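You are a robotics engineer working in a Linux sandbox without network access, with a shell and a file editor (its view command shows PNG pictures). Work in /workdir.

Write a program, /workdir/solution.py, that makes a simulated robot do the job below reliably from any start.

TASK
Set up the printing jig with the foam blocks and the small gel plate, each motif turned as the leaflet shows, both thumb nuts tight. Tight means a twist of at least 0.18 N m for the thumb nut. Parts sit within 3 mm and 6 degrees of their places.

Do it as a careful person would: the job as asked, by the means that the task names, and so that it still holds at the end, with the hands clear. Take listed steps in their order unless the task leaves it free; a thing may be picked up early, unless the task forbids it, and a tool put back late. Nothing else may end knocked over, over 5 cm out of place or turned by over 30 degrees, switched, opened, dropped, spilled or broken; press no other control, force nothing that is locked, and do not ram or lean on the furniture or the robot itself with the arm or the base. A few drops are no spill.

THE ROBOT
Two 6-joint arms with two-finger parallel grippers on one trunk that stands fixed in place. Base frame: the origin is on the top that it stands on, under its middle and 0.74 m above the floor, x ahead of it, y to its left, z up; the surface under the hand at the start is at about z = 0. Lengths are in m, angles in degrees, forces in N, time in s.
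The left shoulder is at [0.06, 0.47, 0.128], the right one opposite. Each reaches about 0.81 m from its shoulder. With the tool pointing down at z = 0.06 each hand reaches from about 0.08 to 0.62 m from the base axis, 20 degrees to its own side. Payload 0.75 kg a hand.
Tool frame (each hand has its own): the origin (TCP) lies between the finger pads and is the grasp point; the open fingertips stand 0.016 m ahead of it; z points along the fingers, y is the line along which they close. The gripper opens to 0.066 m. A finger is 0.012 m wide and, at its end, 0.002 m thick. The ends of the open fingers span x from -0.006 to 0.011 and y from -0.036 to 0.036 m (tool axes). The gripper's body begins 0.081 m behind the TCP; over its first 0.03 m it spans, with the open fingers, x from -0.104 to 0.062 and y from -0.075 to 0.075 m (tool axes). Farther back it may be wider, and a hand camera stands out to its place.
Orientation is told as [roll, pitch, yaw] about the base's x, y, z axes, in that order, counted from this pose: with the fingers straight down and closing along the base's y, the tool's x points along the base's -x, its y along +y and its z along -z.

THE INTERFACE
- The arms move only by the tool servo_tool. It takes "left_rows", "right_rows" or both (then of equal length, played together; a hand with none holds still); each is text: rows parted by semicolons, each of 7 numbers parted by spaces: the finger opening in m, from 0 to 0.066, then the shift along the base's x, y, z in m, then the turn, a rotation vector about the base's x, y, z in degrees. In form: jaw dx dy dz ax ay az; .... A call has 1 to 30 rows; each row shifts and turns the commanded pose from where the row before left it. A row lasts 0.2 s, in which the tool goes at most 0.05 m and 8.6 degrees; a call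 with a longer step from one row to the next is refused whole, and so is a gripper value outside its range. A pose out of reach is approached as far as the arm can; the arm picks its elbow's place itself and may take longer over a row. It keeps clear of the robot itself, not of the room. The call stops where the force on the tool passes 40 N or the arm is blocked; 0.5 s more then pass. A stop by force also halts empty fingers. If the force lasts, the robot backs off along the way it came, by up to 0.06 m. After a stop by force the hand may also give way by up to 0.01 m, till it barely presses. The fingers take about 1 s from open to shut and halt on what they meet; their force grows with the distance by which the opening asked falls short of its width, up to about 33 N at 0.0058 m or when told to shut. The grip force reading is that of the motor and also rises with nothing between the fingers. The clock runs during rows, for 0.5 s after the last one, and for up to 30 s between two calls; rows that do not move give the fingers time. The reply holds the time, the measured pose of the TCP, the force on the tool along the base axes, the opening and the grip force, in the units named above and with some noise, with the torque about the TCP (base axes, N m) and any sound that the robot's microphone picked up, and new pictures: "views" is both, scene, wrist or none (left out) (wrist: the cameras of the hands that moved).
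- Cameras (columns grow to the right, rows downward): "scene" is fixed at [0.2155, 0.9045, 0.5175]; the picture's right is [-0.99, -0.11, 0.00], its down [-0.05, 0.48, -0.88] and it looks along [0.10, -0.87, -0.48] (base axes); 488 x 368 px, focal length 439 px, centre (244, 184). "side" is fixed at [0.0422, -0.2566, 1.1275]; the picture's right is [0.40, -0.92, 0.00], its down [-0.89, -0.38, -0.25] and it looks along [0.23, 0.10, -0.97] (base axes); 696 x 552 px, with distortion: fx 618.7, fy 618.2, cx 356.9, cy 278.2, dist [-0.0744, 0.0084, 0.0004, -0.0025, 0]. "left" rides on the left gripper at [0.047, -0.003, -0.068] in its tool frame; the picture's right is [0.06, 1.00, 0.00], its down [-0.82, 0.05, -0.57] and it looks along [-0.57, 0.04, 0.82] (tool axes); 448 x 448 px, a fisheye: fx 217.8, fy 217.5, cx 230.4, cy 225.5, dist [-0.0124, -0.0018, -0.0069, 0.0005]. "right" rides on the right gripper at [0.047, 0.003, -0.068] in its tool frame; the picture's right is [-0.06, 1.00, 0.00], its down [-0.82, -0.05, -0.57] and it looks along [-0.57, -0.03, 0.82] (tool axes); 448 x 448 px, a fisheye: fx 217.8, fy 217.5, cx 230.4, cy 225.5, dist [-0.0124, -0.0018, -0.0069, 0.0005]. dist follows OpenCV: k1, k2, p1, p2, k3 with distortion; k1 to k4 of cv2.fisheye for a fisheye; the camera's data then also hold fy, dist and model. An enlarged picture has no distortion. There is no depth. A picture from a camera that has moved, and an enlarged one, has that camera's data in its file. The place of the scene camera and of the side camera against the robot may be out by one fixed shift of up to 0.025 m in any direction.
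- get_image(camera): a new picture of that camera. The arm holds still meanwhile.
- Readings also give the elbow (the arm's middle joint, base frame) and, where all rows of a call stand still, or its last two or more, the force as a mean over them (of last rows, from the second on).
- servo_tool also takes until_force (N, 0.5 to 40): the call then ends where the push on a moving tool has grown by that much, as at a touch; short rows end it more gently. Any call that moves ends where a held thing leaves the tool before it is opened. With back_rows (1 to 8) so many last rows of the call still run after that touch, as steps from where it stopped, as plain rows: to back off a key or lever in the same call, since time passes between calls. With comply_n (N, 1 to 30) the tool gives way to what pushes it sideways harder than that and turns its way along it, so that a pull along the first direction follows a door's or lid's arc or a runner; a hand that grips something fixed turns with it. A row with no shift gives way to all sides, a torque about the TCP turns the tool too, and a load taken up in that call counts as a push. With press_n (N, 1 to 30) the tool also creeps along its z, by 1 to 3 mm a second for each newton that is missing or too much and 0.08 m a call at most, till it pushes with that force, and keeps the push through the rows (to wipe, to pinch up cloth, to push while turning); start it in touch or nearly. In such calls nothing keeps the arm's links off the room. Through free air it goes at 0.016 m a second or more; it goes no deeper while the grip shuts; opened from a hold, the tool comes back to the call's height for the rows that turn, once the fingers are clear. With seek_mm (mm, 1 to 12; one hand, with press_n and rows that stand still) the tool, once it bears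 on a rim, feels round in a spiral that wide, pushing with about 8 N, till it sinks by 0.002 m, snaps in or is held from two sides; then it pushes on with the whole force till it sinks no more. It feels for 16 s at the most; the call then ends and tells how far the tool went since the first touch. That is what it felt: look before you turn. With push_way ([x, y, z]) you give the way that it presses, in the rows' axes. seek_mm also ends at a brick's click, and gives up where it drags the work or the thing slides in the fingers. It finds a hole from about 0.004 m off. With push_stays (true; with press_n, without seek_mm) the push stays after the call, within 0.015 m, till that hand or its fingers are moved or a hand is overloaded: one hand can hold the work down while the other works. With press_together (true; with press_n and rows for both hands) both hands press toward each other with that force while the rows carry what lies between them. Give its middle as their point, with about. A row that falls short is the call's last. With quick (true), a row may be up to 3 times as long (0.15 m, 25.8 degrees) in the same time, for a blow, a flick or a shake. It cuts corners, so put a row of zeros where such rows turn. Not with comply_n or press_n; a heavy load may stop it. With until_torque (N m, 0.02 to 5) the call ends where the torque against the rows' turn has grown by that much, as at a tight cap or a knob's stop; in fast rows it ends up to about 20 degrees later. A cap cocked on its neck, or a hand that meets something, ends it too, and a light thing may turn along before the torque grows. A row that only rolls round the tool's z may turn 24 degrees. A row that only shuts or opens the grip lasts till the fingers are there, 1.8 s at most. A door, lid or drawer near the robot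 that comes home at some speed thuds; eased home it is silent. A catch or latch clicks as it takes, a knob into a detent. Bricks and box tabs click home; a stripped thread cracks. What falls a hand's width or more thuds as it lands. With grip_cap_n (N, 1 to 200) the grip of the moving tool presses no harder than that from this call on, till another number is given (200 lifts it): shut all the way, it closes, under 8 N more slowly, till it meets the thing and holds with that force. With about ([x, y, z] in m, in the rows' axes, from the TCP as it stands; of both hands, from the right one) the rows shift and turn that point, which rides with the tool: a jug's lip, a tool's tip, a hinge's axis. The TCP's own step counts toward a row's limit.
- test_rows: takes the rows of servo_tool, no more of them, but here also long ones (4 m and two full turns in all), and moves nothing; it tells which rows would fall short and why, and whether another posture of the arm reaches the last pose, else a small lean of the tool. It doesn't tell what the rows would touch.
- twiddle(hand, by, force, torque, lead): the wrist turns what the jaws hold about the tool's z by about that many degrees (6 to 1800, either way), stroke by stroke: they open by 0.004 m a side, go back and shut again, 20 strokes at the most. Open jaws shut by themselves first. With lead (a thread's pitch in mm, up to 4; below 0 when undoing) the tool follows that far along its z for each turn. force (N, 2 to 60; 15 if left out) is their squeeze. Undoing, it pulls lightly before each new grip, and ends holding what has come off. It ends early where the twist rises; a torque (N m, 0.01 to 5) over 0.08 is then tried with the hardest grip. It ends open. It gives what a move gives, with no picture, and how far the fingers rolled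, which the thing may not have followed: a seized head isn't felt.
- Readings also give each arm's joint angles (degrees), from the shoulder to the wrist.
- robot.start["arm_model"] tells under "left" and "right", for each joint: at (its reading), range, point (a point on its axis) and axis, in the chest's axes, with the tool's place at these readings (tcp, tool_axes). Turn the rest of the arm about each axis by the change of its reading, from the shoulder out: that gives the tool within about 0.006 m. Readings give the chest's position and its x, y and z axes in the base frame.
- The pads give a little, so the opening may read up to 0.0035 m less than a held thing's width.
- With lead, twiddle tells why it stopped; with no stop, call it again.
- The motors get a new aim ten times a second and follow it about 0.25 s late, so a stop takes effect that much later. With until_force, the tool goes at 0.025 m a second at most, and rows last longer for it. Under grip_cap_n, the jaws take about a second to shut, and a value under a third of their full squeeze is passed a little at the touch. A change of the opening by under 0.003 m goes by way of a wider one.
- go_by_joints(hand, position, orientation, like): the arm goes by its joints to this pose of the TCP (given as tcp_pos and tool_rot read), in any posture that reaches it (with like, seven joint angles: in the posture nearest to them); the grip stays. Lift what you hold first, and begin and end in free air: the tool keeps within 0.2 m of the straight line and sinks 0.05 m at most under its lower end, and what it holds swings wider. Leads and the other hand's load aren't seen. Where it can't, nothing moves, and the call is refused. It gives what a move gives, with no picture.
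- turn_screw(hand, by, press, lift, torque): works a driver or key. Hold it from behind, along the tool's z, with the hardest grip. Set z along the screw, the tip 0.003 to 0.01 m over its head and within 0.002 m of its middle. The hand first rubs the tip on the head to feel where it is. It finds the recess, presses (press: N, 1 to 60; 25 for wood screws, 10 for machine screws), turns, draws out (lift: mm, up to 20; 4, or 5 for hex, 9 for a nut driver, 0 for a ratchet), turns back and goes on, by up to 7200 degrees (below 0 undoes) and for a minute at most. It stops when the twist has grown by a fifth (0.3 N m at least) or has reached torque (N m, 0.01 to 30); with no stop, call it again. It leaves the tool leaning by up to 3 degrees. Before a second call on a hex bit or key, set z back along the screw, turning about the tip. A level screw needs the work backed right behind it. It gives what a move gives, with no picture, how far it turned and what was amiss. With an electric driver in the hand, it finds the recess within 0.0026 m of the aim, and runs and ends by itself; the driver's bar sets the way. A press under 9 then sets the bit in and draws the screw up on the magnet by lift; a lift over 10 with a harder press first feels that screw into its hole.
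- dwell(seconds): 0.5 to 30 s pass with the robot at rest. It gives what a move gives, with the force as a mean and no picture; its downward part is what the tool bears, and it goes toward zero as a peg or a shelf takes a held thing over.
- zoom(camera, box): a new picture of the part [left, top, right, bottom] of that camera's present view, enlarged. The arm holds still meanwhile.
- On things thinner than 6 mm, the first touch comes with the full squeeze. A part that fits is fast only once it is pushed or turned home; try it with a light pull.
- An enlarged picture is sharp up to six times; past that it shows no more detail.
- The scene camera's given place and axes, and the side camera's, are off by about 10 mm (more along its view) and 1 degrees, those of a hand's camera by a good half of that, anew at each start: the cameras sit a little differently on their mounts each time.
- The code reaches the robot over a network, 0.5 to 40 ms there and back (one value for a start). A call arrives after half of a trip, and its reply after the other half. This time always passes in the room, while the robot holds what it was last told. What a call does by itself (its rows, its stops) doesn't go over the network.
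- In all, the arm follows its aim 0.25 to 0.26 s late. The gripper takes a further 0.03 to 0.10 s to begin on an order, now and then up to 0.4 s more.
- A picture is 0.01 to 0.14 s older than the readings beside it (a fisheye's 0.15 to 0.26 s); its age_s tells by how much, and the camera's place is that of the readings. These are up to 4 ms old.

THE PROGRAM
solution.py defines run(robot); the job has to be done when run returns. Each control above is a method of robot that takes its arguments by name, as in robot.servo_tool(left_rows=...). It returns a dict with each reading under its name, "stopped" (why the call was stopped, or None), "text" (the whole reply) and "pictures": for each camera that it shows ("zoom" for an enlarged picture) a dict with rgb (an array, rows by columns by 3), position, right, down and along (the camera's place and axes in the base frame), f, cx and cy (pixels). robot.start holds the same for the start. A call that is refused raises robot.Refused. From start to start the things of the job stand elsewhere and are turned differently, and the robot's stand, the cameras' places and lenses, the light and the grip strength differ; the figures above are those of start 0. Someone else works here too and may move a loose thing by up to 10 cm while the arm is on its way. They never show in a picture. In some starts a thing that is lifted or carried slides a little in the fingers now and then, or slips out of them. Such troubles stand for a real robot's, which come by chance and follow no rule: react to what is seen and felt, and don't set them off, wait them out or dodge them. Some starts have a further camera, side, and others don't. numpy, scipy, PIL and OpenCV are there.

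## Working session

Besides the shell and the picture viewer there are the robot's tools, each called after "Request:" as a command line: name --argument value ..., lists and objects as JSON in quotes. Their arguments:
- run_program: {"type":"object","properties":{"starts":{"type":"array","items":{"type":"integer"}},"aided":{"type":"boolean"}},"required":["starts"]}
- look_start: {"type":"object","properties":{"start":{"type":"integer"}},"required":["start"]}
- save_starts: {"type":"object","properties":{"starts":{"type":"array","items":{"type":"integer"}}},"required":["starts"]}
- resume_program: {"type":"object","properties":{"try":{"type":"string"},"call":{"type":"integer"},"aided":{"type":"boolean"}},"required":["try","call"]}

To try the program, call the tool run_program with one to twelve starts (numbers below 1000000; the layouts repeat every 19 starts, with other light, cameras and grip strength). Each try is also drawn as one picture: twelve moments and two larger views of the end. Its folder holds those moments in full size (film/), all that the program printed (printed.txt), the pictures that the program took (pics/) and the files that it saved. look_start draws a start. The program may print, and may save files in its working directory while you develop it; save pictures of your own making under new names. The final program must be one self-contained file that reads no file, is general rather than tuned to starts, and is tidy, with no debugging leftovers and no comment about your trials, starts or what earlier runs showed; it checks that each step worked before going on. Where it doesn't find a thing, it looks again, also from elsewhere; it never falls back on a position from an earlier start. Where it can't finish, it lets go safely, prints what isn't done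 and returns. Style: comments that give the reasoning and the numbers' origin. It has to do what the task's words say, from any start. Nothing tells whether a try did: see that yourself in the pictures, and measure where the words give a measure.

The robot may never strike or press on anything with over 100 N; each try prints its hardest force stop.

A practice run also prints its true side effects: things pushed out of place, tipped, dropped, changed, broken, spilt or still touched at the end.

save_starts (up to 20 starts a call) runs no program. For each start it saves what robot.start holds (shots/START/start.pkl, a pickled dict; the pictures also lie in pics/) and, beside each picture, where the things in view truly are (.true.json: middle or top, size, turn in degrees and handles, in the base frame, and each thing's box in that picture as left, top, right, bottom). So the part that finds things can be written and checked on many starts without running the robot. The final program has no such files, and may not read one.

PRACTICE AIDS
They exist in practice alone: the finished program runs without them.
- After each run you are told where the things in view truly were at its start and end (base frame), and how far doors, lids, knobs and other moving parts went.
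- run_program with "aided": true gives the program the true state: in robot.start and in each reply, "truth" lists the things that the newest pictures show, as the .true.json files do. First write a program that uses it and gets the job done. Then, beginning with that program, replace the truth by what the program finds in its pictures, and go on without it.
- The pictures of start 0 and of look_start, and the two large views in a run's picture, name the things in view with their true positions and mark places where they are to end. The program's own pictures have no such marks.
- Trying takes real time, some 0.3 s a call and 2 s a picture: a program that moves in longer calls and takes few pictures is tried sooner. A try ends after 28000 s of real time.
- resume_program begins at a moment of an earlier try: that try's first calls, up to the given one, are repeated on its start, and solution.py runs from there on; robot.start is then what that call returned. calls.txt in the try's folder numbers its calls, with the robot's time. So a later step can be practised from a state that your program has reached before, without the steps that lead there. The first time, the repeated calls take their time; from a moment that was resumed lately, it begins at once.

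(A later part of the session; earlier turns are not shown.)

```bash
cd /workdir && cat src/30_vision.py
```

```text
# ---------------------------------------------------------------- seeing

# The parts' colours as chroma (see View): measured against the white board, so that light and cast drop out.
COLOURS = {
    'heart': (.13, -.13, 0), 'tree': (-.12, .16, -.05), 'house': (.16, .08, -.23), 'fish': (-.19, -.03, .22),
    'moon': (-.02, -.12, .15), 'boat': (.24, -.03, -.21), 'wood': (.07, 0, -.07), 'frame': (.18, -.09, -.09),
    'brass': (.14, .04, -.18),
}
GREEN = np.float32([0, 1, 0.14]) / 0.018  # 1 on the gel plate; 0 on the board and on the bluish table

# Corners of one finger in the tool frame, y counted outward from its pad (mm, from the hand's own pictures).
FINGER = np.array([(8.8, 1.7, 13.7), (19, 24.9, -38.4), (8.4, -0.3, 13.2), (-0.9, -0.2, 13.9), (-26.8, 7, -56),
                   (24.4, 25.8, -44.5), (24.3, 26.3, -57.7), (-18.7, 7.7, -72.5), (20.1, 5, -41.6)]) * MM
CARRIAGE = np.array([(x, y, z) for x in (-24, 25) for y in (14, 75) for z in (-41, -75)]) * MM


def both_fingers(P, opening):
    return [(P + (0, opening / 2, 0)) * (1, side, 1) for side in (-1, 1)]


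class Fingers:
    """The three edges of each finger that always stand out against the background, as a shape to be fitted."""
    cues = [('black', 1)]

    def __init__(self, opening):
        rows = []
        for corners, side in zip(both_fingers(FINGER, opening), (-1, 1)):
            for a, b, shares, out in ((0, 1, np.linspace(.04, .85, 20), (0, side, 0)),
                                      (2, 3, np.linspace(.2, .8, 6), (0, -side, 1)),
                                      (3, 4, np.linspace(.04, .9, 20), (0, -side, 0))):
                line = corners[b] - corners[a]
                rows += [np.r_[corners[a] + s * line, unit(line), out] for s in shares]
        self.lines = np.split(np.array(rows), 3, axis=1)

    def edges(self, eye):
        return (*self.lines, np.zeros(len(self.lines[0]), int))


class View:
    """One picture of a hand's camera, whose pose is eye. white is the board's colour in that camera."""

    def __init__(self, picture, eye, white):
        self.rgb, self.eye = picture['rgb'], eye
        self.focal = np.array([picture['f'], picture.get('fy', picture['f'])])
        self.centre = np.array([picture['cx'], picture['cy']]) - 0.5  # OpenCV counts from the first pixel's middle
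        self.fisheye = picture['dist'] if picture.get('model') == 'fisheye' else None
        self.clear = np.zeros(self.rgb.shape[:2], np.uint8)
        self.clear[3:-3, 3:-3] = 1
        if self.fisheye is not None:  # outside the lens's circle it is black, and the gripper's body fills its foot
            down, across = (np.indices(self.clear.shape).T - self.centre[::-1]).T / self.focal[0]
            self.clear[(np.hypot(across, down) > 1.02) | (down > 0.68)] = 0
        # The square root evens out the contrast of edges between light and shade.
        self.tone = cv2.GaussianBlur(np.sqrt(self.rgb.astype(np.float32) / 255), (0, 0), 0.6)
        balanced = self.tone ** 2 / np.float32(white)
        balanced /= max(np.percentile(balanced.min(2)[self.clear > 0], 90), 0.05)
        self.light = balanced.mean(2)
        self.chroma = (balanced - self.light[..., None]) / (3 * self.light[..., None] + 0.15)
        self.cues = {}

    def project(self, P):
        """The pixels of points given in the camera's frame."""
        xy, z = P[..., :2], P[..., 2:]
        if self.fisheye is None:
            return self.focal * xy / np.maximum(z, MM) + self.centre
        r = np.linalg.norm(xy, axis=-1, keepdims=True) + 1e-12
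        angle = np.minimum(np.arctan2(r, z), 1.45)  # the lens's polynomial holds no farther
        return self.focal * xy / r * angle * np.polyval([*self.fisheye[::-1], 1], angle ** 2) + self.centre

    def pixels(self, P):
        return self.project(apply(inv(self.eye), P))

    @staticmethod
    def sample(image, uv, how=cv2.INTER_CUBIC):
        return cv2.remap(image, np.clip(uv, -9, 9999).astype(np.float32), None, how)

    def shows(self, uv):
        column, row = np.moveaxis(np.clip(np.round(uv), 0, np.array(self.clear.shape[::-1]) - 1).astype(int), -1, 0)
        return self.clear[row, column] > 0

    def cover(self, corners, margin):
        """Leave out the part of the picture that a convex body with these corners takes up."""
        between = np.linspace(corners[:, None], corners[None], 6).reshape(-1, 3)
        hull = cv2.convexHull(np.clip(self.pixels(between), -5000, 5000).round().astype(np.int32))
        cv2.fillConvexPoly(self.clear, hull, 0)
        cv2.polylines(self.clear, [hull], True, 0, 2 * margin + 1)

    def cue(self, name):
        """A picture that is about 1 greater on a thing of this colour than on the board."""
        if name not in self.cues:
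            if name in COLOURS:
                colour = np.float32(COLOURS[name])
                self.cues[name] = self.chroma @ (colour / (colour @ colour))
            elif name == 'gel':
                self.cues[name] = 0.6 * np.minimum(self.chroma @ GREEN, 1)
            elif name == 'soot':  # dark and colourless, unlike wood in a shadow
                self.cues[name] = -np.maximum(self.light / 0.6, np.linalg.norm(self.chroma, axis=2) / 0.16).clip(0, 1.2)
            elif name == 'black':  # blind to edges between things that are both lighter than the gripper
                self.cues[name] = -2 * np.minimum(self.tone.max(2), 0.6)
            else:
                self.cues[name] = -2 * self.tone.mean(2)
        return self.cues[name]

    def edges_near(self, shape, T, reach, others):
        """For each point on the edges that the shape at T would show: how it moves across its edge in the
        picture with a small twist of the shape, and the places and weights of the picture's edges within reach."""
        to_camera = inv(self.eye) @ T
        P, D, out, owner = shape.edges(inv(to_camera)[:3, 3])
        keep = self.shows(self.project(apply(to_camera, P)))
        for other, place in others:
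            if keep.any():
                keep[keep] = ~other.hides(apply(inv(place) @ T, P[keep]), (inv(place) @ self.eye)[:3, 3], MM)
        steps = np.arange(-reach - 1, reach + 1.01, 0.5)
        if not keep.any():
            return np.zeros((0, 6)), np.zeros((0, len(steps) - 4)), np.zeros((0, len(steps) - 4))
        P, D, out, owner = P[keep], D[keep], out[keep], owner[keep]
        uv = self.project(apply(to_camera, P))
        slope = np.stack([self.project(apply(to_camera, P + 1e-5 * e)) - uv for e in np.eye(3)], 2) / 1e-5
        along = unit(np.einsum('nij,nj->ni', slope, D))
        normal = along[:, ::-1] * (-1, 1)
        normal *= np.where(np.einsum('ni,nij,nj->n', normal, slope, out) < 0, -1, 1)[:, None]
        pull = np.einsum('ni,nij->nj', normal, slope)
        line = uv[:, None] + steps[:, None] * normal[:, None]
        profile = sum(self.sample(self.tone, line + k * along[:, None]) for k in (-1.2, 0, 1.2)) / 3
        rise = np.linalg.norm(profile[:, 2:] - profile[:, :-2], axis=2)
        before, here, after = rise[:, :-2], rise[:, 1:-1], rise[:, 2:]
        places = steps[2:-2] + 0.5 * np.clip(0.5 * (before - after) / (before - 2 * here + after - 1e-9), -1, 1)
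        weights = ((here > before) & (here >= after) & (here > 0.012)) * np.minimum(here / 0.06, 1)
        weights *= self.shows(line[:, 2:-2])
        for i, (name, sense) in enumerate(shape.cues):
            mine = owner == i
            if name and mine.any():
                cue = sum(self.sample(self.cue(name), line[mine] + k * along[mine, None], cv2.INTER_LINEAR)
                          for k in (-1.2, 1.2)) / 2
                weights[mine] *= np.clip(sense * (cue[:, :-4] - cue[:, 4:]) / 0.15, 0.03, 1)
        return np.c_[np.cross(P, pull), pull], places, weights


class Fit:
    """A shape's pose, with the number of its edge points in view and the share of them that the picture bears out."""

    def __init__(self, T, seen, share):
        self.T, self.seen, self.share = T, seen, share
        self.merit = seen * (share - 0.4)  # edges that aren't there count against a fit


def spread(tilt, turn, sideways, height):
    """How far a pose may be off (degrees and mm), as standard deviations of a twist."""
    return np.array([tilt * DEG, tilt * DEG, turn * DEG, sideways * MM, sideways * MM, height * MM])


def fit(view, shape, expected, doubt, width, others=(), start=None):
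    """Move a shape from where it is expected till its edges lie on the picture's.

    Each edge point is drawn to the picture's edges within about width pixels; that width then narrows."""
    T = expected if start is None else start
    for width in [width * 0.6 ** k for k in range(9) if width * 0.6 ** k > 0.8] + [0.7, 0.6]:
        J, places, weights = view.edges_near(shape, T, np.ceil(3 * width), others)
        moved, x = untwist(inv(expected) @ T), np.zeros(6)
        noise = max(2 * width, 1.5) ** 2  # neighbouring points err alike, so each counts for less than it seems
        for _ in range(4):
            near = weights * np.exp(-0.5 * ((places - (J @ x)[:, None]) / width) ** 2)
            total = near.sum(1)
            trust = total / (total + 0.15) / noise
            aim = (near * places).sum(1) / (total + 1e-9)
            x = np.linalg.solve(J.T @ (J * trust[:, None]) + np.diag(doubt ** -2.0),
                                J.T @ (trust * aim) - moved / doubt ** 2)
        T = T @ twist(x)
    return Fit(T, len(J), (total / (total + 0.15)).mean() if len(J) else 0.0)


def fit_around(view, shape, expected, doubt, width, others=(), tries=8):
    """The best of several fits that start scattered by the doubt, as one alone may stick on wrong edges."""
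    scatter = np.random.RandomState(0).randn(tries, 6) * doubt * 0.7
    scatter[0] = 0
    return max((fit(view, shape, expected, doubt, width, others, expected @ twist(x)) for x in scatter),
               key=lambda f: f.merit)


def likeness(view, name):
    """A picture that runs from -1 to 1 with how much each pixel looks like a thing of this colour."""
    if name not in COLOURS:  # the dark parts and the gel have little colour
        measure = cv2.blur(view.chroma @ GREEN, (3, 3)) / 0.3 - 1.6 if name == 'gel' else -np.log(view.light / 0.42 + 0.01) / 0.5
        return np.clip(np.minimum(measure, (0.1 - np.linalg.norm(view.chroma, axis=2)) / 0.02), -1, 1)
    colour = np.float32(COLOURS[name])
    along = view.cue(name)
    aside = np.linalg.norm(view.chroma - along[..., None] * colour, axis=2) / np.linalg.norm(colour)
    return np.clip(np.minimum((along - 0.5) / 0.2, (0.4 * along - aside) / 0.12), -1, 1)


def ground_grid(area, z, cell):
    x, y = np.meshgrid(np.arange(area[0], area[1], cell), np.arange(area[2], area[3], cell))
    return np.stack([x, y, np.full_like(x, z)], -1)


def match(view, evidence, marks, area, z, cell, yaws, count):
    """Flat poses at height z, with scores up to 1, where the evidence, seen from above, agrees with a pattern.

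    marks are the pattern's outlines (mm), each with the evidence due in it; later ones cover earlier ones."""
    radius = int(max(np.linalg.norm(outline, axis=1).max() for outline, _ in marks) * MM / cell) + 1
    ground = ground_grid(np.add(area, np.array([-1, 1, -1, 1]) * radius * cell), z, cell)
    above = view.sample((evidence * view.clear).astype(np.float32), view.pixels(ground), cv2.INTER_LINEAR)
    # Seen at a flatter angle than 30 degrees, a thing's sides hide its form.
    above *= np.linalg.norm(ground - view.eye[:3, 3], axis=2) < 2 * (view.eye[2, 3] - z)
    patterns = []
    for yaw in yaws:
        pattern = np.zeros((2 * radius + 1,) * 2, np.float32)
        for outline, due in marks:
            corners = np.array(outline) @ rz(yaw)[:2, :2].T * MM / cell + radius
            cv2.fillPoly(pattern, [np.round(corners * 16).astype(np.int32)], due, shift=4)
        # Both signs weigh the same, so that an even patch scores nothing.
        patterns.append(pattern / 2 / np.where(pattern > 0, pattern[pattern > 0].sum(), -pattern[pattern < 0].sum()))
    # Only the places with enough of the colour around them are worth turning the pattern on.
    amount = cv2.boxFilter((above > 0).astype(np.float32), -1, (2 * radius,) * 2, normalize=False)
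    worth = amount[radius:-radius, radius:-radius] > 0.35 * (patterns[0] > 0).sum()
    found = []
    for left, top, wide, high, _ in cv2.connectedComponentsWithStats(worth.astype(np.uint8))[2][1:]:
        patch = above[top:top + high + 2 * radius, left:left + wide + 2 * radius]
        scores = np.array([cv2.matchTemplate(patch, pattern, cv2.TM_CCORR) for pattern in patterns])
        best, turn = scores.max(0), scores.argmax(0)
        for _ in range(count):
            row, column = np.unravel_index(best.argmax(), best.shape)
            found.append((best[row, column], pose(rz(yaws[turn[row, column]]),
                                                  ground[top + row + radius, left + column + radius])))
            cv2.circle(best, (int(column), int(row)), max(3, radius * 2 // 3), -1, -1)
    return sorted(found, key=lambda f: -f[0])[:count]
```

```bash
cd /workdir && cat src/40_arm.py
```

```text
# ---------------------------------------------------------------- the arms
# Link lengths and joint ranges are those of robot.start['arm_model']. Angles are counted as the right arm reads them.

SHOULDER = {'left': np.array([0.06, 0.47, 0.128]), 'right': np.array([0.06, -0.47, 0.128])}
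UPPER_ARM, FOREARM, HAND = np.array([0.0596, 0, 0.3]), 0.3, 0.2
LOWEST = np.array([-173, -102, 15, -173, 3, -173]) * DEG  # just short of the stops, and of a straight elbow or wrist
HIGHEST = np.array([173, 68, 176, 173, 124.5, 173]) * DEG
SPARE = np.array([3, 3, 9, 3, 2.5, 5]) * DEG  # what plans leave of these ranges, for corrections
DOWN = np.diag([-1.0, 1, -1])  # the tool's axes when it points down, at no yaw
OPEN = 0.066
# Where the cameras are meant to sit on the hands.
MOUNT = {'left': twist(np.r_[np.array([-28.09, -26.42, 83.55]) * DEG, np.array([47.04, -2.83, -68.5]) * MM]),
         'right': twist(np.r_[np.array([-26.88, -28.5, 90.13]) * DEG, np.array([47.07, 2.8, -68.45]) * MM])}


def chain(hand, q):
    """The elbow's place and the tool's pose at these joint angles."""
    R = rz(q[0]) @ ry(q[1])
    elbow = SHOULDER[hand] + R @ UPPER_ARM
    R = R @ ry(q[2])
    wrist = elbow + FOREARM * R[:, 2]
    R = R @ rz(q[3]) @ ry(q[4]) @ rz(q[5])
    return elbow, pose(R, wrist + HAND * R[:, 2])


def tool_at(hand, q):
    return chain(hand, q)[1]


def joints_at(hand, T):
    """The joint angles, elbow up, for a tool pose; for one out of reach the elbow is straight."""
    wrist = T[:3, 3] - HAND * T[:3, 2] - SHOULDER[hand]
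    upper = np.linalg.norm(UPPER_ARM)
    kink = np.arctan2(UPPER_ARM[0], UPPER_ARM[2])
    bend = np.arccos(np.clip((wrist @ wrist - upper ** 2 - FOREARM ** 2) / (2 * upper * FOREARM), -1, 1))
    swing = np.arctan2(wrist[1], wrist[0])
    lean = (np.arctan2(np.hypot(wrist[0], wrist[1]), wrist[2])
            - np.arctan2(FOREARM * np.sin(bend), upper + FOREARM * np.cos(bend)))
    M = (rz(swing) @ ry(lean + bend)).T @ T[:3, :3]
    return np.array([swing, lean - kink, bend + kink, np.arctan2(M[1, 2], M[0, 2]),
                     np.arccos(np.clip(M[2, 2], -1, 1)), np.arctan2(M[2, 1], -M[2, 0])])


def sag_and_play(hand, q):
    """By how much each joint hangs beyond its command, and by how much friction makes it trail.

    Both were fitted to the readings of free moves; they grow with the torque of the arm's weight."""
    def energy(q):
        elbow, T = chain(hand, q)
        return 9.81 * (0.775 * elbow[2] + 0.375 * apply(T, (0, 0, -HAND))[2] + 0.9 * apply(T, (-0.01, 0, -0.12))[2])
    level = energy(q)
    weight = np.array([0] + [(level - energy(q + 1e-5 * e)) / 1e-5 for e in np.eye(6)[1:5]] + [0])
    sag = weight * (0, 0.14, 0, 0.7, 0.5, 0) + (0, 0, 0.53, 0, 0, 0)
    play = np.array([0.28, 0.16 + 0.08 * abs(weight[1]), 0.33, 0.1, 0.08, 0.26])
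    return sag * DEG, play * DEG


def way_between(A, B, long_way=False):
    """The way from one tool pose to another, as a function of its share. The TCP goes straight, and the
    tool turns about the vertical, so that a thing that is level in the hand at both ends stays level."""
    x, y, z, w = Rotation.from_matrix(B[:3, :3] @ A[:3, :3].T).as_quat()
    turn = wrap(2 * np.arctan2(z, w))
    if long_way:
        turn -= np.copysign(2 * np.pi, turn)
    lean = np.r_[rotvec(rz(-turn) @ B[:3, :3] @ A[:3, :3].T), 0, 0, 0]

    def at(s):
        return pose(rz(s * turn) @ twist(s * lean)[:3, :3] @ A[:3, :3], A[:3, 3] + s * (B[:3, 3] - A[:3, 3]))
    return at, np.linalg.norm(B[:3, 3] - A[:3, 3]), np.hypot(turn, np.linalg.norm(lean))


def told_eye(picture):
    """The camera's pose as the readings have it; this dates the arm's pose to the picture."""
    axes = np.array([picture['right'], picture['down'], picture['along']]).T
    return pose(Rotation.from_matrix(axes).as_matrix(), picture['position'])


class Arm:
    """One arm with its camera. Poses are true ones: the joints' and the camera's errors are taken out."""

    def __init__(self, robot, hand):
        self.robot, self.hand = robot, hand
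        self.offsets, self.mount, self.white = np.zeros(6), MOUNT[hand], np.ones(3)
        self.note(robot.start)
        self.told_mount = inv(self.tool) @ told_eye(robot.start['pictures'][hand])
        # Rows are steps of a commanded pose that is never told; it is estimated, and corrected after each free move.
        self.command = tool_at(hand, self.q - sag_and_play(hand, self.q)[0])
        self.side, self.unsure = np.zeros(6), True
        self.jaw = float(np.clip(self.width, 0, OPEN))

    def note(self, reply):
        R = Rotation.from_euler('xyz', reply[self.hand + '_tool_rot'], degrees=True).as_matrix() @ DOWN
        self.q = joints_at(self.hand, pose(R, reply[self.hand + '_tcp_pos']))
        self.width = reply[self.hand + '_grip_width']
        self.roll_torque = -R[:, 2] @ reply[self.hand + '_moment']  # with which the hand twists what it holds
        return reply

    @property
    def tool(self):
        return tool_at(self.hand, self.q + self.offsets)

    def reaches(self, T):
        q = joints_at(self.hand, T) - self.offsets
        return bool((q > LOWEST + SPARE).all() and (q < HIGHEST - SPARE).all())

    def way(self, A, B, pace=30 * MM):
        """Poses, one a row, that ease from A to B within the joints' ranges; None if there are none."""
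        for long_way in (False, True):
            at, length, angle = way_between(A, B, long_way)
            # A row may turn 8.6 degrees; the eased middle is a quarter faster than the mean.
            rows = int(np.ceil(1.25 * max(length / pace, angle / (6 * DEG))))
            speed = np.minimum(np.minimum(np.arange(1, rows + 1), np.arange(rows, 0, -1)), max(1, rows // 5))
            poses = [at(s) for s in np.cumsum(speed) / max(speed.sum(), 1)] or [B]
            q = np.array([joints_at(self.hand, T) - self.offsets for T in [A] + poses])
            low, high = np.minimum(LOWEST, q[0] - DEG), np.maximum(HIGHEST, q[0] + DEG)
            if (q > low).all() and (q < high).all() and np.abs(np.diff(q, axis=0)).max() < 30 * DEG:
                return poses
        return None

    def vantages(self, point, distance, roll, lean, tilt):
        """Poses in reach whose camera has the point in the clear part of its picture, that far beyond the TCP.

        The tool is rolled, leans sideways, and tilts outward by as near to tilt as it can (all in degrees)."""
        outward = np.arctan2(*(point - SHOULDER[self.hand])[1::-1])
        for angle in sorted(range(-40, 70, 5), key=lambda a: abs(a - tilt)):
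            R = rz(outward) @ ry(-angle * DEG) @ rx(lean * DEG) @ DOWN @ rz(roll * DEG)
            T = pose(R, point - R @ (0.015, 0, distance))
            if self.reaches(T) and joints_at(self.hand, T)[2] > 34 * DEG:
                yield T

    def play(self, commands, jaws, **options):
        """Send commanded poses and finger openings as rows. Tells whether they all ran."""
        rows = []
        for T, jaw in zip(commands, jaws):
            step = np.r_[T[:3, 3] - self.command[:3, 3], rotvec(T[:3, :3] @ self.command[:3, :3].T) / DEG]
            parts = int(max(np.linalg.norm(step[:3]) / 0.049, np.linalg.norm(step[3:]) / 8.5)) + 1
            rows += [' '.join(f'{v:.5f}' for v in np.r_[jaw, step / parts])] * parts
            self.command, self.jaw = T, jaw
        for first in range(0, len(rows), 30):
            reply = self.note(self.robot.servo_tool(**{self.hand + '_rows': '; '.join(rows[first:first + 30])}, **options))
            log('rows', self.hand, len(rows), self.command, self.tool, self.width, reply['stopped'])  #DBG
            if reply['stopped']:
                say('STOPPED', reply['stopped'])  #DBG
                self.lost_track()
                return False
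        return True

    def lost_track(self):
        """After the robot has moved the command by itself, begin again from where the arm stands."""
        self.command = tool_at(self.hand, self.q - sag_and_play(self.hand, self.q)[0])
        self.side, self.unsure = np.zeros(6), True

    def follow(self, poses, jaw=None, free=True, rest=1, **options):
        """Lead the tool through the poses. Each joint's command leads by its play, the way it is to move.

        free says that the hand touches nothing at the end, so what it misses by is an error of the command."""
        commands, q = [], self.q
        for T in poses:
            before, q = q, joints_at(self.hand, T) - self.offsets
            self.side = np.clip(self.side + (q - before) / (0.1 * DEG), -1, 1)
            sag, play = sag_and_play(self.hand, q)
            commands.append(tool_at(self.hand, q - sag + play * self.side))
        commands += commands[-1:] * rest
        if not self.play(commands, [self.jaw if jaw is None else jaw] * len(commands), **options):
            return False
        if free:
            # Most of a miss is the arm's tremor of about 0.8 mm, which passes; so only a part is taken as error.
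            gain = 0.9 if self.unsure else 0.4
            self.command = tool_at(self.hand, joints_at(self.hand, self.command) + gain * (self.q - q))
            self.unsure = False
        return True

    def go(self, *stops, pace=30 * MM, **options):
        """Go straight from stop to stop."""
        poses = []
        for A, B in zip((self.tool,) + stops, stops):
            way = self.way(A, B, pace)
            if way is None:
                raise Setback(f'the {self.hand} arm has no way to {np.round(B[:3, 3], 3)}')
            poses += way
        return self.follow(poses, **options)

    def settle(self, T, within, point=(0, 0, 0), tries=4):
        """Repeat the aim till a point that rides with the tool is that close to its place."""
        for _ in range(tries):
            if np.linalg.norm(apply(self.tool, point) - apply(T, point)) < within:
                break
            self.follow([T])

    def grip(self, jaw, **options):
        self.play([self.command] * 2, [jaw] * 2, **options)

    def view(self, picture):
        view = View(picture, self.tool @ self.mount, self.white)
        for part in both_fingers(FINGER, self.width) + both_fingers(CARRIAGE, self.width):
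            view.cover(apply(self.tool, part), 2)
        return view

    def look(self):
        picture = self.picture = self.robot.get_image(camera=self.hand)['pictures'][self.hand]
        q0 = self.q  #DBG
        self.q = joints_at(self.hand, told_eye(picture) @ inv(self.told_mount))
        log('drift', untwist(inv(tool_at(self.hand, q0)) @ tool_at(self.hand, self.q)))  #DBG
        log('picture', self.hand, picture, self.q, self.width, self.offsets, self.mount, self.white)  #DBG
        return self.view(picture)

    def find_mount(self, picture):
        """Find where the camera sits on the hand, from where the fingers show in its picture."""
        view = View(picture, np.eye(4), self.white)
        found = fit_around(view, Fingers(self.width), inv(MOUNT[self.hand]), spread(1, 1, 6, 6), 8, tries=16)
        self.mount = inv(found.T)
        return found.share
```

```bash
cd /workdir && cat src/50_parts.py src/55_calib.py src/60_scene.py src/65_plan.py
```

```text
# ---------------------------------------------------------------- finding the parts

WORK_AREA = (0.03, 0.64, -0.66, 0.62)  # where on the table the things may lie


def halo(outline, inner, outer):
    """Marks for match: nothing of the colour in a ring round the outline. The gap is for the sides that show."""
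    outline = np.array(outline, float)
    half = np.abs(outline).max(0)
    return [(outline * (1 + outer / half), -1), (outline * (1 + inner / half), 0), (outline, 1)]


def resting(shape, R):
    """The pose of a shape that lies turned by R on the plane z = 0, its middle over the origin."""
    P = shape.points(4 * MM) @ R.T
    return pose(R, -np.r_[(P.min(0) + P.max(0))[:2] / 2, P[:, 2].min()])


class Part:
    """A loose thing. T is its last known pose, or None. It looks the same after a turn by period; postures
    are the ways to lie that a rough look can't tell apart; a fit must be borne out by the share good of its edges."""

    def __init__(self, name, shape, colour, marks, cell, period, postures=(np.eye(3),), good=0.6, outline=None):
        self.name, self.shape, self.colour, self.marks, self.cell = name, shape, colour, marks, cell * MM
        self.period, self.good, self.outline = period * DEG, good, outline
        self.postures = [shift(z=shape.low[2]) @ resting(shape, R) for R in postures]
        self.size = np.linalg.norm(marks[2][0], axis=1).max() * MM
        self.hull, self.T = shape.points(15 * MM), None
        self.least = 0.4 * len(shape.edges(np.array([0.05, 0.05, 0.2]))[0])

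    def candidates(self, view, area, ground, count):
        """Flat poses on that ground where the picture has a patch of this part's colour and form."""
        steps = max(1, round(self.period * self.size / (2 * self.cell)))
        found = match(view, likeness(view, self.colour), self.marks, area, ground - self.shape.low[2], self.cell,
                      np.arange(steps) * self.period / steps, count)
        return [T for score, T in found if score > 0.25]

    def refine(self, view, T, doubt, others, tries=3):
        width = np.clip(doubt[3] * view.focal[0] / np.linalg.norm(T[:3, 3] - view.eye[:3, 3]), 1.5, 9)
        return fit_around(view, self.shape, T, doubt, width, others, tries)

    def search(self, view, area, others, grounds=(BOARD_Z,), doubt=spread(5, 4, 4, 4), count=2):
        """All fits that are to be believed in an area, the best first."""
        fits = []
        for T in [T for ground in grounds for T in self.candidates(view, area, ground, count)]:
            if any(shape is self.shape and np.linalg.norm((T - place)[:2, 3]) < 22 * MM for shape, place in others):
                continue  # that is its twin
            if self.outline:
                T = fit_around(view, self.outline, T, doubt, 8, others, 4).T
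            fits.append(max((self.refine(view, T @ posture, spread(2, 1, 2, 3) if self.outline else doubt, others,
                                         3 if len(self.postures) < 5 or posture[2, 2] > 0.9 else 1)
                             for posture in self.postures), key=lambda f: f.merit))
            log('search', self.name, fits[-1].T, fits[-1].seen, fits[-1].share)  #DBG
        return sorted((f for f in fits if f.share > self.good and f.seen > self.least), key=lambda f: -f.merit)


def make_parts():
    plate = halo(rectangle(-110, 110, -91, 91), 6, 25)
    windows = [(rectangle(*(np.array(w) + (5, -5, 5, -5))), -1) for w in WINDOWS]
    quarters = [rz(turn * DEG) for turn in (0, 90, 180, 270)]
    # A nut stands on its collar or its top, or lies on its rim, or leans on rim and collar.
    tumbles = [np.eye(3), rx(np.pi)] + [rz(turn * DEG) @ rx(tilt * DEG) for tilt in (90, 45) for turn in range(0, 360, 30)]
    parts = [Part('jig', JIG, 'wood', plate, 6, 180, quarters[::2], 0.62, JIG_OUTLINE),
             Part('frame', FRAME, 'frame', plate + windows, 5, 360, good=0.55, outline=FRAME_OUTLINE),
             Part('bar', BAR, 'dark', halo(rectangle(-8, 8, -59, 59), 12, 24), 2.5, 180),
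             Part('gel', GEL, 'gel', halo(rectangle(-28, 28, -60, 60), 9, 22), 3, 180, good=0.5)]
    parts += [Part(name, BLOCKS[name], name, halo(rectangle(-20, 20, -20, 20), 2, 9) + [(m, -1) for m in MOTIFS[name]],
                   1.5, 360, quarters) for name in BLOCKS]
    parts += [Part(name, NUT, 'dark', halo(circle(0, 0, 11), 9, 17), 2, 0, tumbles, 0.65) for name in NUTS]
    return {part.name: part for part in parts}


def board_colour(view):
    """Seen from above, most of the work area is the white board or the grey table."""
    uv = view.pixels(ground_grid((0.2, 0.47, -0.42, 0.42), BOARD_Z, 0.01))
    colours = view.sample(view.rgb, uv, cv2.INTER_LINEAR)[view.shows(uv)].astype(float) + 1
    return np.median(colours / colours.mean(1, keepdims=True), 0)


def find_board(views):
    """The middle of the board (0.54 by 0.92 m), from the step in brightness at its near and side edges."""
    cell, area = 2 * MM, (0.1, 0.46, -0.58, 0.58)
    ground = ground_grid(area, BOARD_Z, cell)
    steps = np.zeros((2,) + ground.shape[:2])
    for view in views:
        uv = view.pixels(ground)
        light = np.log(view.sample(view.light, uv, cv2.INTER_LINEAR) + 0.05)
        plain = view.shows(uv) & (light > -0.9)
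        plain &= np.linalg.norm(view.sample(view.chroma, uv, cv2.INTER_LINEAR), axis=2) < 0.06
        for k, axis in enumerate((1, 0)):
            both = np.roll(plain, 3, axis) & np.roll(plain, -3, axis)
            steps[k] += both * np.clip(np.roll(light, -3, axis) - np.roll(light, 3, axis), -0.15, 0.15)
    span = round(0.92 / cell)
    near, sides = steps[0].sum(0)[5:85], steps[1].sum(1)[5:-5]
    return np.array([area[0] + (5 + near.argmax()) * cell + 0.27,
                     area[2] + (5 + (sides[:-span] - sides[span:]).argmax()) * cell + 0.46])


def fixtures(board):
    """What stands fixed, as shapes with poses: the robot's pole and feet; and, placed from the board's middle,
    the walls on the right and behind, the two rails for the frame, and the leaflet on its stand."""
    robot = Shape([], [(-50, 50, -50, 50, 0, 70), (-25, 25, -25, 25, 0, 1100)]
                  + [(60 - r, 60 + r, y - r, y + r, 0, top) for y in (-470, 470) for r, top in ((98, 25), (55, 100))])
    walls = Shape([], [(-900, 400, -800, -600, 0, 900), (277, 400, -800, 900, 0, 900)])
    rails = Shape([], [(-172, 0, y - 6, y + 6, 0, 14) for y in (-144, -358)])
    leaflet = Shape([], [(0, 20, -210, 210, 0, 330)])
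    return [(robot, np.eye(4)), (walls, shift(*board)), (rails, shift(*board)),
            (leaflet, shift(*board) @ pose(ry(36 * DEG), (0.052, 0, BOARD_Z)))]


# ---------------------------------------------------------------- calibration
# The joints' readings are off by a degree or so each, which puts the fingers some degrees and millimetres
# from where they are read. Pictures of the jig from several sides tell those errors.

# Roll, lean and tilt of the tool (degrees) and its distance from the jig: they move every joint of the wrist.
CALIBRATION_VIEWS = ((0, 0, 0, 0.20), (75, 15, 0, 0.16), (150, -5, 10, 0.17), (20, -20, 25, 0.14),
                     (-70, -15, 0, 0.16), (-150, 10, 10, 0.17), (-20, 20, 0, 0.15))


def solve_errors(arms, mounts, sightings, jig):
    """Set the arms' errors from sightings (arm, joint angles, the jig's pose in the camera's frame).

    Returns the jig's pose and each sighting's misfit in mm."""
    def unpack(x):
        errors = {arm: (y[:6] * DEG, twist(np.r_[y[6:9] * DEG, y[9:] * MM]) @ mounts[arm])
                  for arm, y in zip(arms, x[4:].reshape(-1, 12))}
        return flat(jig[0, 3] + x[0] * MM, jig[1, 3] + x[1] * MM, JIG_Z + x[2] * MM, yaw_of(jig) + x[3] * DEG), errors

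    def misfits(x):
        place, errors = unpack(x)
        rows = [untwist(inv(place) @ tool_at(arm.hand, q + errors[arm][0]) @ errors[arm][1] @ seen)
                for arm, q, seen in sightings]
        return np.array(rows) * np.repeat([3 / DEG, 1 / MM], 3)  # a degree counts as 3 mm

    likely = np.r_[50, 50, 0.3, 20, np.tile([0.7, 0.7, 0.7, 2, 2, 2] + [0.3] * 3 + [1.0] * 3, len(arms))]
    x = least_squares(lambda x: np.r_[misfits(x).ravel(), 0.5 * x / likely], np.zeros(len(likely)),
                      loss='soft_l1', f_scale=1.0).x
    place, errors = unpack(x)
    for arm in arms:
        arm.offsets, arm.mount = errors[arm]
    log('calibration', x, misfits(x))  #DBG
    return place, np.linalg.norm(misfits(x), axis=1)


# ---------------------------------------------------------------- the scene

TIP = np.array([3.5, 0, 16]) * MM  # the middle of the fingers' ends, in the tool frame


def finger_points():
    """Points over the lower part of a finger. It is 2 mm thick at its end and flares outward by 24 degrees."""
    return np.array([(x, y, 16 - up) for up in (0, 4, 8, 14, 22, 32, 45)
                     for x in np.linspace(-2 - 0.37 * up, 9.5 + 0.2 * up, 4) for y in (0.1 * up, 2.2 + 0.44 * up)]) * MM


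FINGER_POINTS = finger_points()
# The fingers' carriages, the camera, the gripper's body and the wrist, each with 6 mm to spare.
HAND_POINTS = np.vstack([grid(np.array(box) * MM + (-6 * MM, 6 * MM), 30 * MM) for box in (
    ((-26, 25), (-60, 60), (-75, -41)), ((30, 72), (-22, 22), (-90, -60)),
    ((-104, 62), (-75, 75), (-111, -81)), ((-40, 40), (-40, 40), (-240, -130)))])


def around(T, reach):
    return T[0, 3] - reach, T[0, 3] + reach, T[1, 3] - reach, T[1, 3] + reach


class Scene:
    """What is known of where things are."""

    def __init__(self):
        self.parts = make_parts()
        self.jig = self.parts['jig']
        self.fitted = []  # the parts that sit in the jig
        self.set_board((0.42, 0.0))

    def set_board(self, middle):
        self.board, self.fixed = np.array(middle), fixtures(middle)

    def others(self, *but):
        return self.fixed + [(p.shape, p.T) for p in self.parts.values() if p.T is not None and p not in but]

    def ground(self, P):
        return BOARD_Z * (np.abs(P[..., :2] - self.board) < (0.27, 0.46)).all(-1)

    def room_beside(self, P, *but):
        """How far, up to 25 mm, the points stay from everything on the table."""
        least = 25 * MM
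        for shape, T in self.others(*but):
            local = apply(inv(T), P)
            near = ((local > shape.low - 25 * MM) & (local < shape.high + 25 * MM)).all(1)
            if near.any():
                least = min(least, shape.distance(local[near]).min())
        return least

    def room(self, P, *but):
        return min((P[:, 2] - self.ground(P)).min(), self.room_beside(P, *but))

    def arm_room(self, arm, T, opening, *but):
        """The room that an arm has at a tool pose. Near its shoulder, its upper arm leans back toward the wall."""
        q = joints_at(arm.hand, T)
        upper_end = SHOULDER[arm.hand] + rz(q[0]) @ ry(q[1]) @ (0, 0, UPPER_ARM[2])
        points = [apply(T, np.vstack(both_fingers(FINGER_POINTS, opening) + [HAND_POINTS])), upper_end - (0, 0.055, 0)]
        return self.room(np.vstack(points), *but)

    def put(self, part, T):
        """Note a part's pose; what sits in the jig goes along with it."""
        if part is self.jig and part.T is not None:
            for other in self.fitted:
                other.T = other.T if other.T is None else T @ inv(part.T) @ other.T
        part.T = T

    def lock(self):
        """From now on the fitted parts count as parts of the jig, and so help to find it."""
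        for part in self.fitted:
            if part.T is not None:
                self.jig.shape, part.T = self.jig.shape.joined(part.shape, np.array(SEATS[part.name]) * MM), None

    def locate(self, view, part, doubt=spread(4, 3, 3, 3)):
        """Find a part where it was, or as far off as somebody may have moved it. Tells whether it is found."""
        others = self.others(part)
        found = part.refine(view, part.T, doubt, others)
        fits = [found] if found.share > part.good and found.seen > min(part.least, 60) else []
        if not fits or found.share < part.good + 0.08 or part.name in NUTS:
            say('  doubt', part.name, found.seen, found.share)  #DBG
            fits += part.search(view, around(part.T, 0.13), others)
        found = max(fits, key=lambda f: f.merit, default=None)
        log('locate', part.name, part.T, found and (found.T, found.seen, found.share))  #DBG
        if found:
            self.put(part, found.T)
        return found is not None

    def review(self, view, part):
        """See what lies close to a part now; it may have been moved there from up to 0.1 m away."""
        for other in self.parts.values():
            near = part.size + other.size + 0.02
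            if other not in [part, self.jig] + self.fitted and (
                    other.T is None or np.linalg.norm((other.T - part.T)[:2, 3]) < near + 0.11):
                for found in other.search(view, around(part.T, near), self.others(other), count=1):
                    if found.share > other.good + 0.1:
                        say('review found', other.name, found.T[:3, 3] / MM, found.share, other.T is not None and other.T[:3, 3] / MM)  #DBG
                        other.T = found.T


# ---------------------------------------------------------------- choosing grasps

class Handling:
    """How a part is gripped: across its width at a point of its top (mm), with the fingers' ends one of depths below
    it, and the hand turned by one of turns (at 0 the fingers close along the part's y). A part that is to be
    screwed must be on the wrist's axis, which lies beside the middle of the fingers' ends, and in line with it."""

    def __init__(self, width, depths, turns, point=(0, 0, 0), force=18, screwed=False):
        self.width, self.depths, self.turns, self.force = width * MM, depths, turns, force
        self.point, self.tip = np.array(point) * MM, TIP * (not screwed, 1, 1)
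        self.pitches, self.pitch_cost = ((0, -5, 5, -10, 10, -15, 15), 3) if screwed else (range(-30, 31, 10), 0.12)


# A seated block stands 10 mm out of its pocket. Beside a neighbour it is held by its top 5 mm and let drop that far.
HANDLING = {name: Handling(40, (13, 8.5, 5), (0, 90, 180, 270)) for name in BLOCKS}
HANDLING['bar'] = Handling(16, (13, 5.5), (90, 270))
HANDLING['gel'] = Handling(56, (16, 10.5), (90, 270), (0, 0, 8.5))
HANDLING['frame'] = Handling(14, (14,), (0, 180), (0, 70, 18), force=33)
HANDLING['nut'] = HANDLING['other nut'] = Handling(25, (8,), range(0, 360, 30), screwed=True)

HOVER = 32 * MM  # how far over a grasp the hand stops to look


def raised(T, height):
    return shift(z=height) @ T


class Grasp:
    """The tool's pose G in a part's frame. The hand may pitch about the line along which the fingers close."""

    def __init__(self, arm, handling, turn, pitch, depth):
        R = rz(turn * DEG) @ DOWN @ ry(pitch * DEG)
        sunk = (depth - 4 * abs(np.sin(pitch * DEG))) * MM  # pitched, one corner of each finger goes deeper
        self.arm, self.G, self.width = arm, pose(R, handling.point - sunk * UP - R @ handling.tip), handling.width
        self.cost = handling.pitch_cost * abs(pitch) + 0.5 * (handling.depths[0] - depth)
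        self.label = (arm.hand, turn, pitch, depth)  #DBG

    def strain(self, T):
        """The cost of working at this pose of the part, which grows as the arm stretches; inf if out of reach."""
        tool = T @ self.G
        if not (self.arm.reaches(tool) and self.arm.reaches(raised(tool, HOVER + 5 * MM))):
            return np.inf
        q = joints_at(self.arm.hand, raised(tool, HOVER)) / DEG
        return 0.012 * max(0, 58 - q[2]) ** 2 + 0.3 * max(0, abs(q[5]) - 155) + 0.3 * max(0, q[4] - 116)

    def taking(self, scene, part, T):
        """The cost of gripping the part at T, and the opening to come with."""
        cost = self.strain(T)
        for gap in (7, 4.5, 2.5) if cost < np.inf else ():
            opening = min(self.width + 2 * gap * MM, OPEN)
            room = min(scene.arm_room(self.arm, raised(T @ self.G, h), opening, part) for h in (0, 10 * MM, HOVER))
            if room > 1.5 * MM:
                return cost + (7 - gap) + max(0, 4 - room / MM), opening
        return np.inf, None

    def leaving(self, scene, part, T, way=()):
        """The cost of leaving the part at T, to which it comes by these poses."""
        cost = max(self.strain(pose) for pose in (T, *way))
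        for drop in np.arange(0, 7.6, 1.5) * MM if cost < np.inf else ():
            if scene.arm_room(self.arm, raised(T @ self.G, drop), self.width + 4 * MM, part) > 0.5 * MM:
                return cost + drop / MM
        return np.inf


def all_grasps(arms, part):
    handling = HANDLING[part.name]
    return [Grasp(arm, handling, turn, pitch, depth) for arm in arms for turn in handling.turns
            for pitch in handling.pitches for depth in handling.depths]


def alike(part, T):
    """The poses in which the part looks as it does at T."""
    return [T @ pose(rz(turn)) for turn in np.arange(0, 2 * np.pi - 0.01, part.period or 30 * DEG)]


def free_spots(scene, part, near):
    """Level poses with room all round, where both arms reach; those closest to near come first."""
    spots = []
    points = part.shape.points()
    for x, y in ground_grid((0.1, 0.5, -0.25, 0.3), 0, 0.02)[..., :2].reshape(-1, 2):
        for yaw in np.arange(0, part.period or 1, 45 * DEG):
            P = apply(flat(x, y, 0, yaw), points * (1.2, 1.2, 1))
            ground = scene.ground(P)
            if ground.min() == ground.max():  # not across the board's edge
                spots.append(flat(x, y, ground[0] - part.shape.low[2], yaw))
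    spots.sort(key=lambda T: np.linalg.norm(T[:2, 3] - near))
    lowest = points[points[:, 2] < part.shape.low[2] + MM]
    return (T for T in spots if scene.room_beside(apply(T, lowest), part) > 18 * MM)


def plan(scene, arms, part, goal, way):
    """The grasp and the pose to bring the part to: the goal if one grasp does, else a spot to change hands at."""
    grasps = all_grasps(arms, part)
    taking = {g: g.cost + g.taking(scene, part, part.T)[0] for g in grasps}
    endings = [(g.leaving(scene, part, T, [goal @ step @ inv(goal) @ T for step in way]), g, T)
               for g in grasps for T in alike(part, goal)]
    cost, grasp, T = min(((taking[g] + cost, g, T) for cost, g, T in endings), key=lambda e: e[0])
    if cost < np.inf:
        say('plan', part.name, grasp.label, cost)  #DBG
        return grasp, T, True
    firsts = sorted((g for g in grasps if taking[g] < np.inf), key=taking.get)
    seconds = sorted({g: g.cost + cost for cost, g, _ in endings if cost < np.inf}.items(), key=lambda e: e[1])
    options = []
    for spot in free_spots(scene, part, goal[:2, 3]) if firsts and seconds else ():
        first = min(firsts, key=lambda g: taking[g] + g.strain(spot))
        second, cost = min(seconds, key=lambda e: e[1] + e[0].strain(spot))
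        cost += taking[first] + first.leaving(scene, part, spot) + second.taking(scene, part, spot)[0]
        if cost < np.inf:
            options.append((cost, first, spot))
            if len(options) == 40:
                break
    if not options:
        raise Setback(f'no grasp brings the {part.name} to its place')
    cost, grasp, spot = min(options, key=lambda e: e[0])
    say('plan relay', part.name, grasp.label, cost, spot[:3, 3] / MM)  #DBG
    return grasp, spot, False
```

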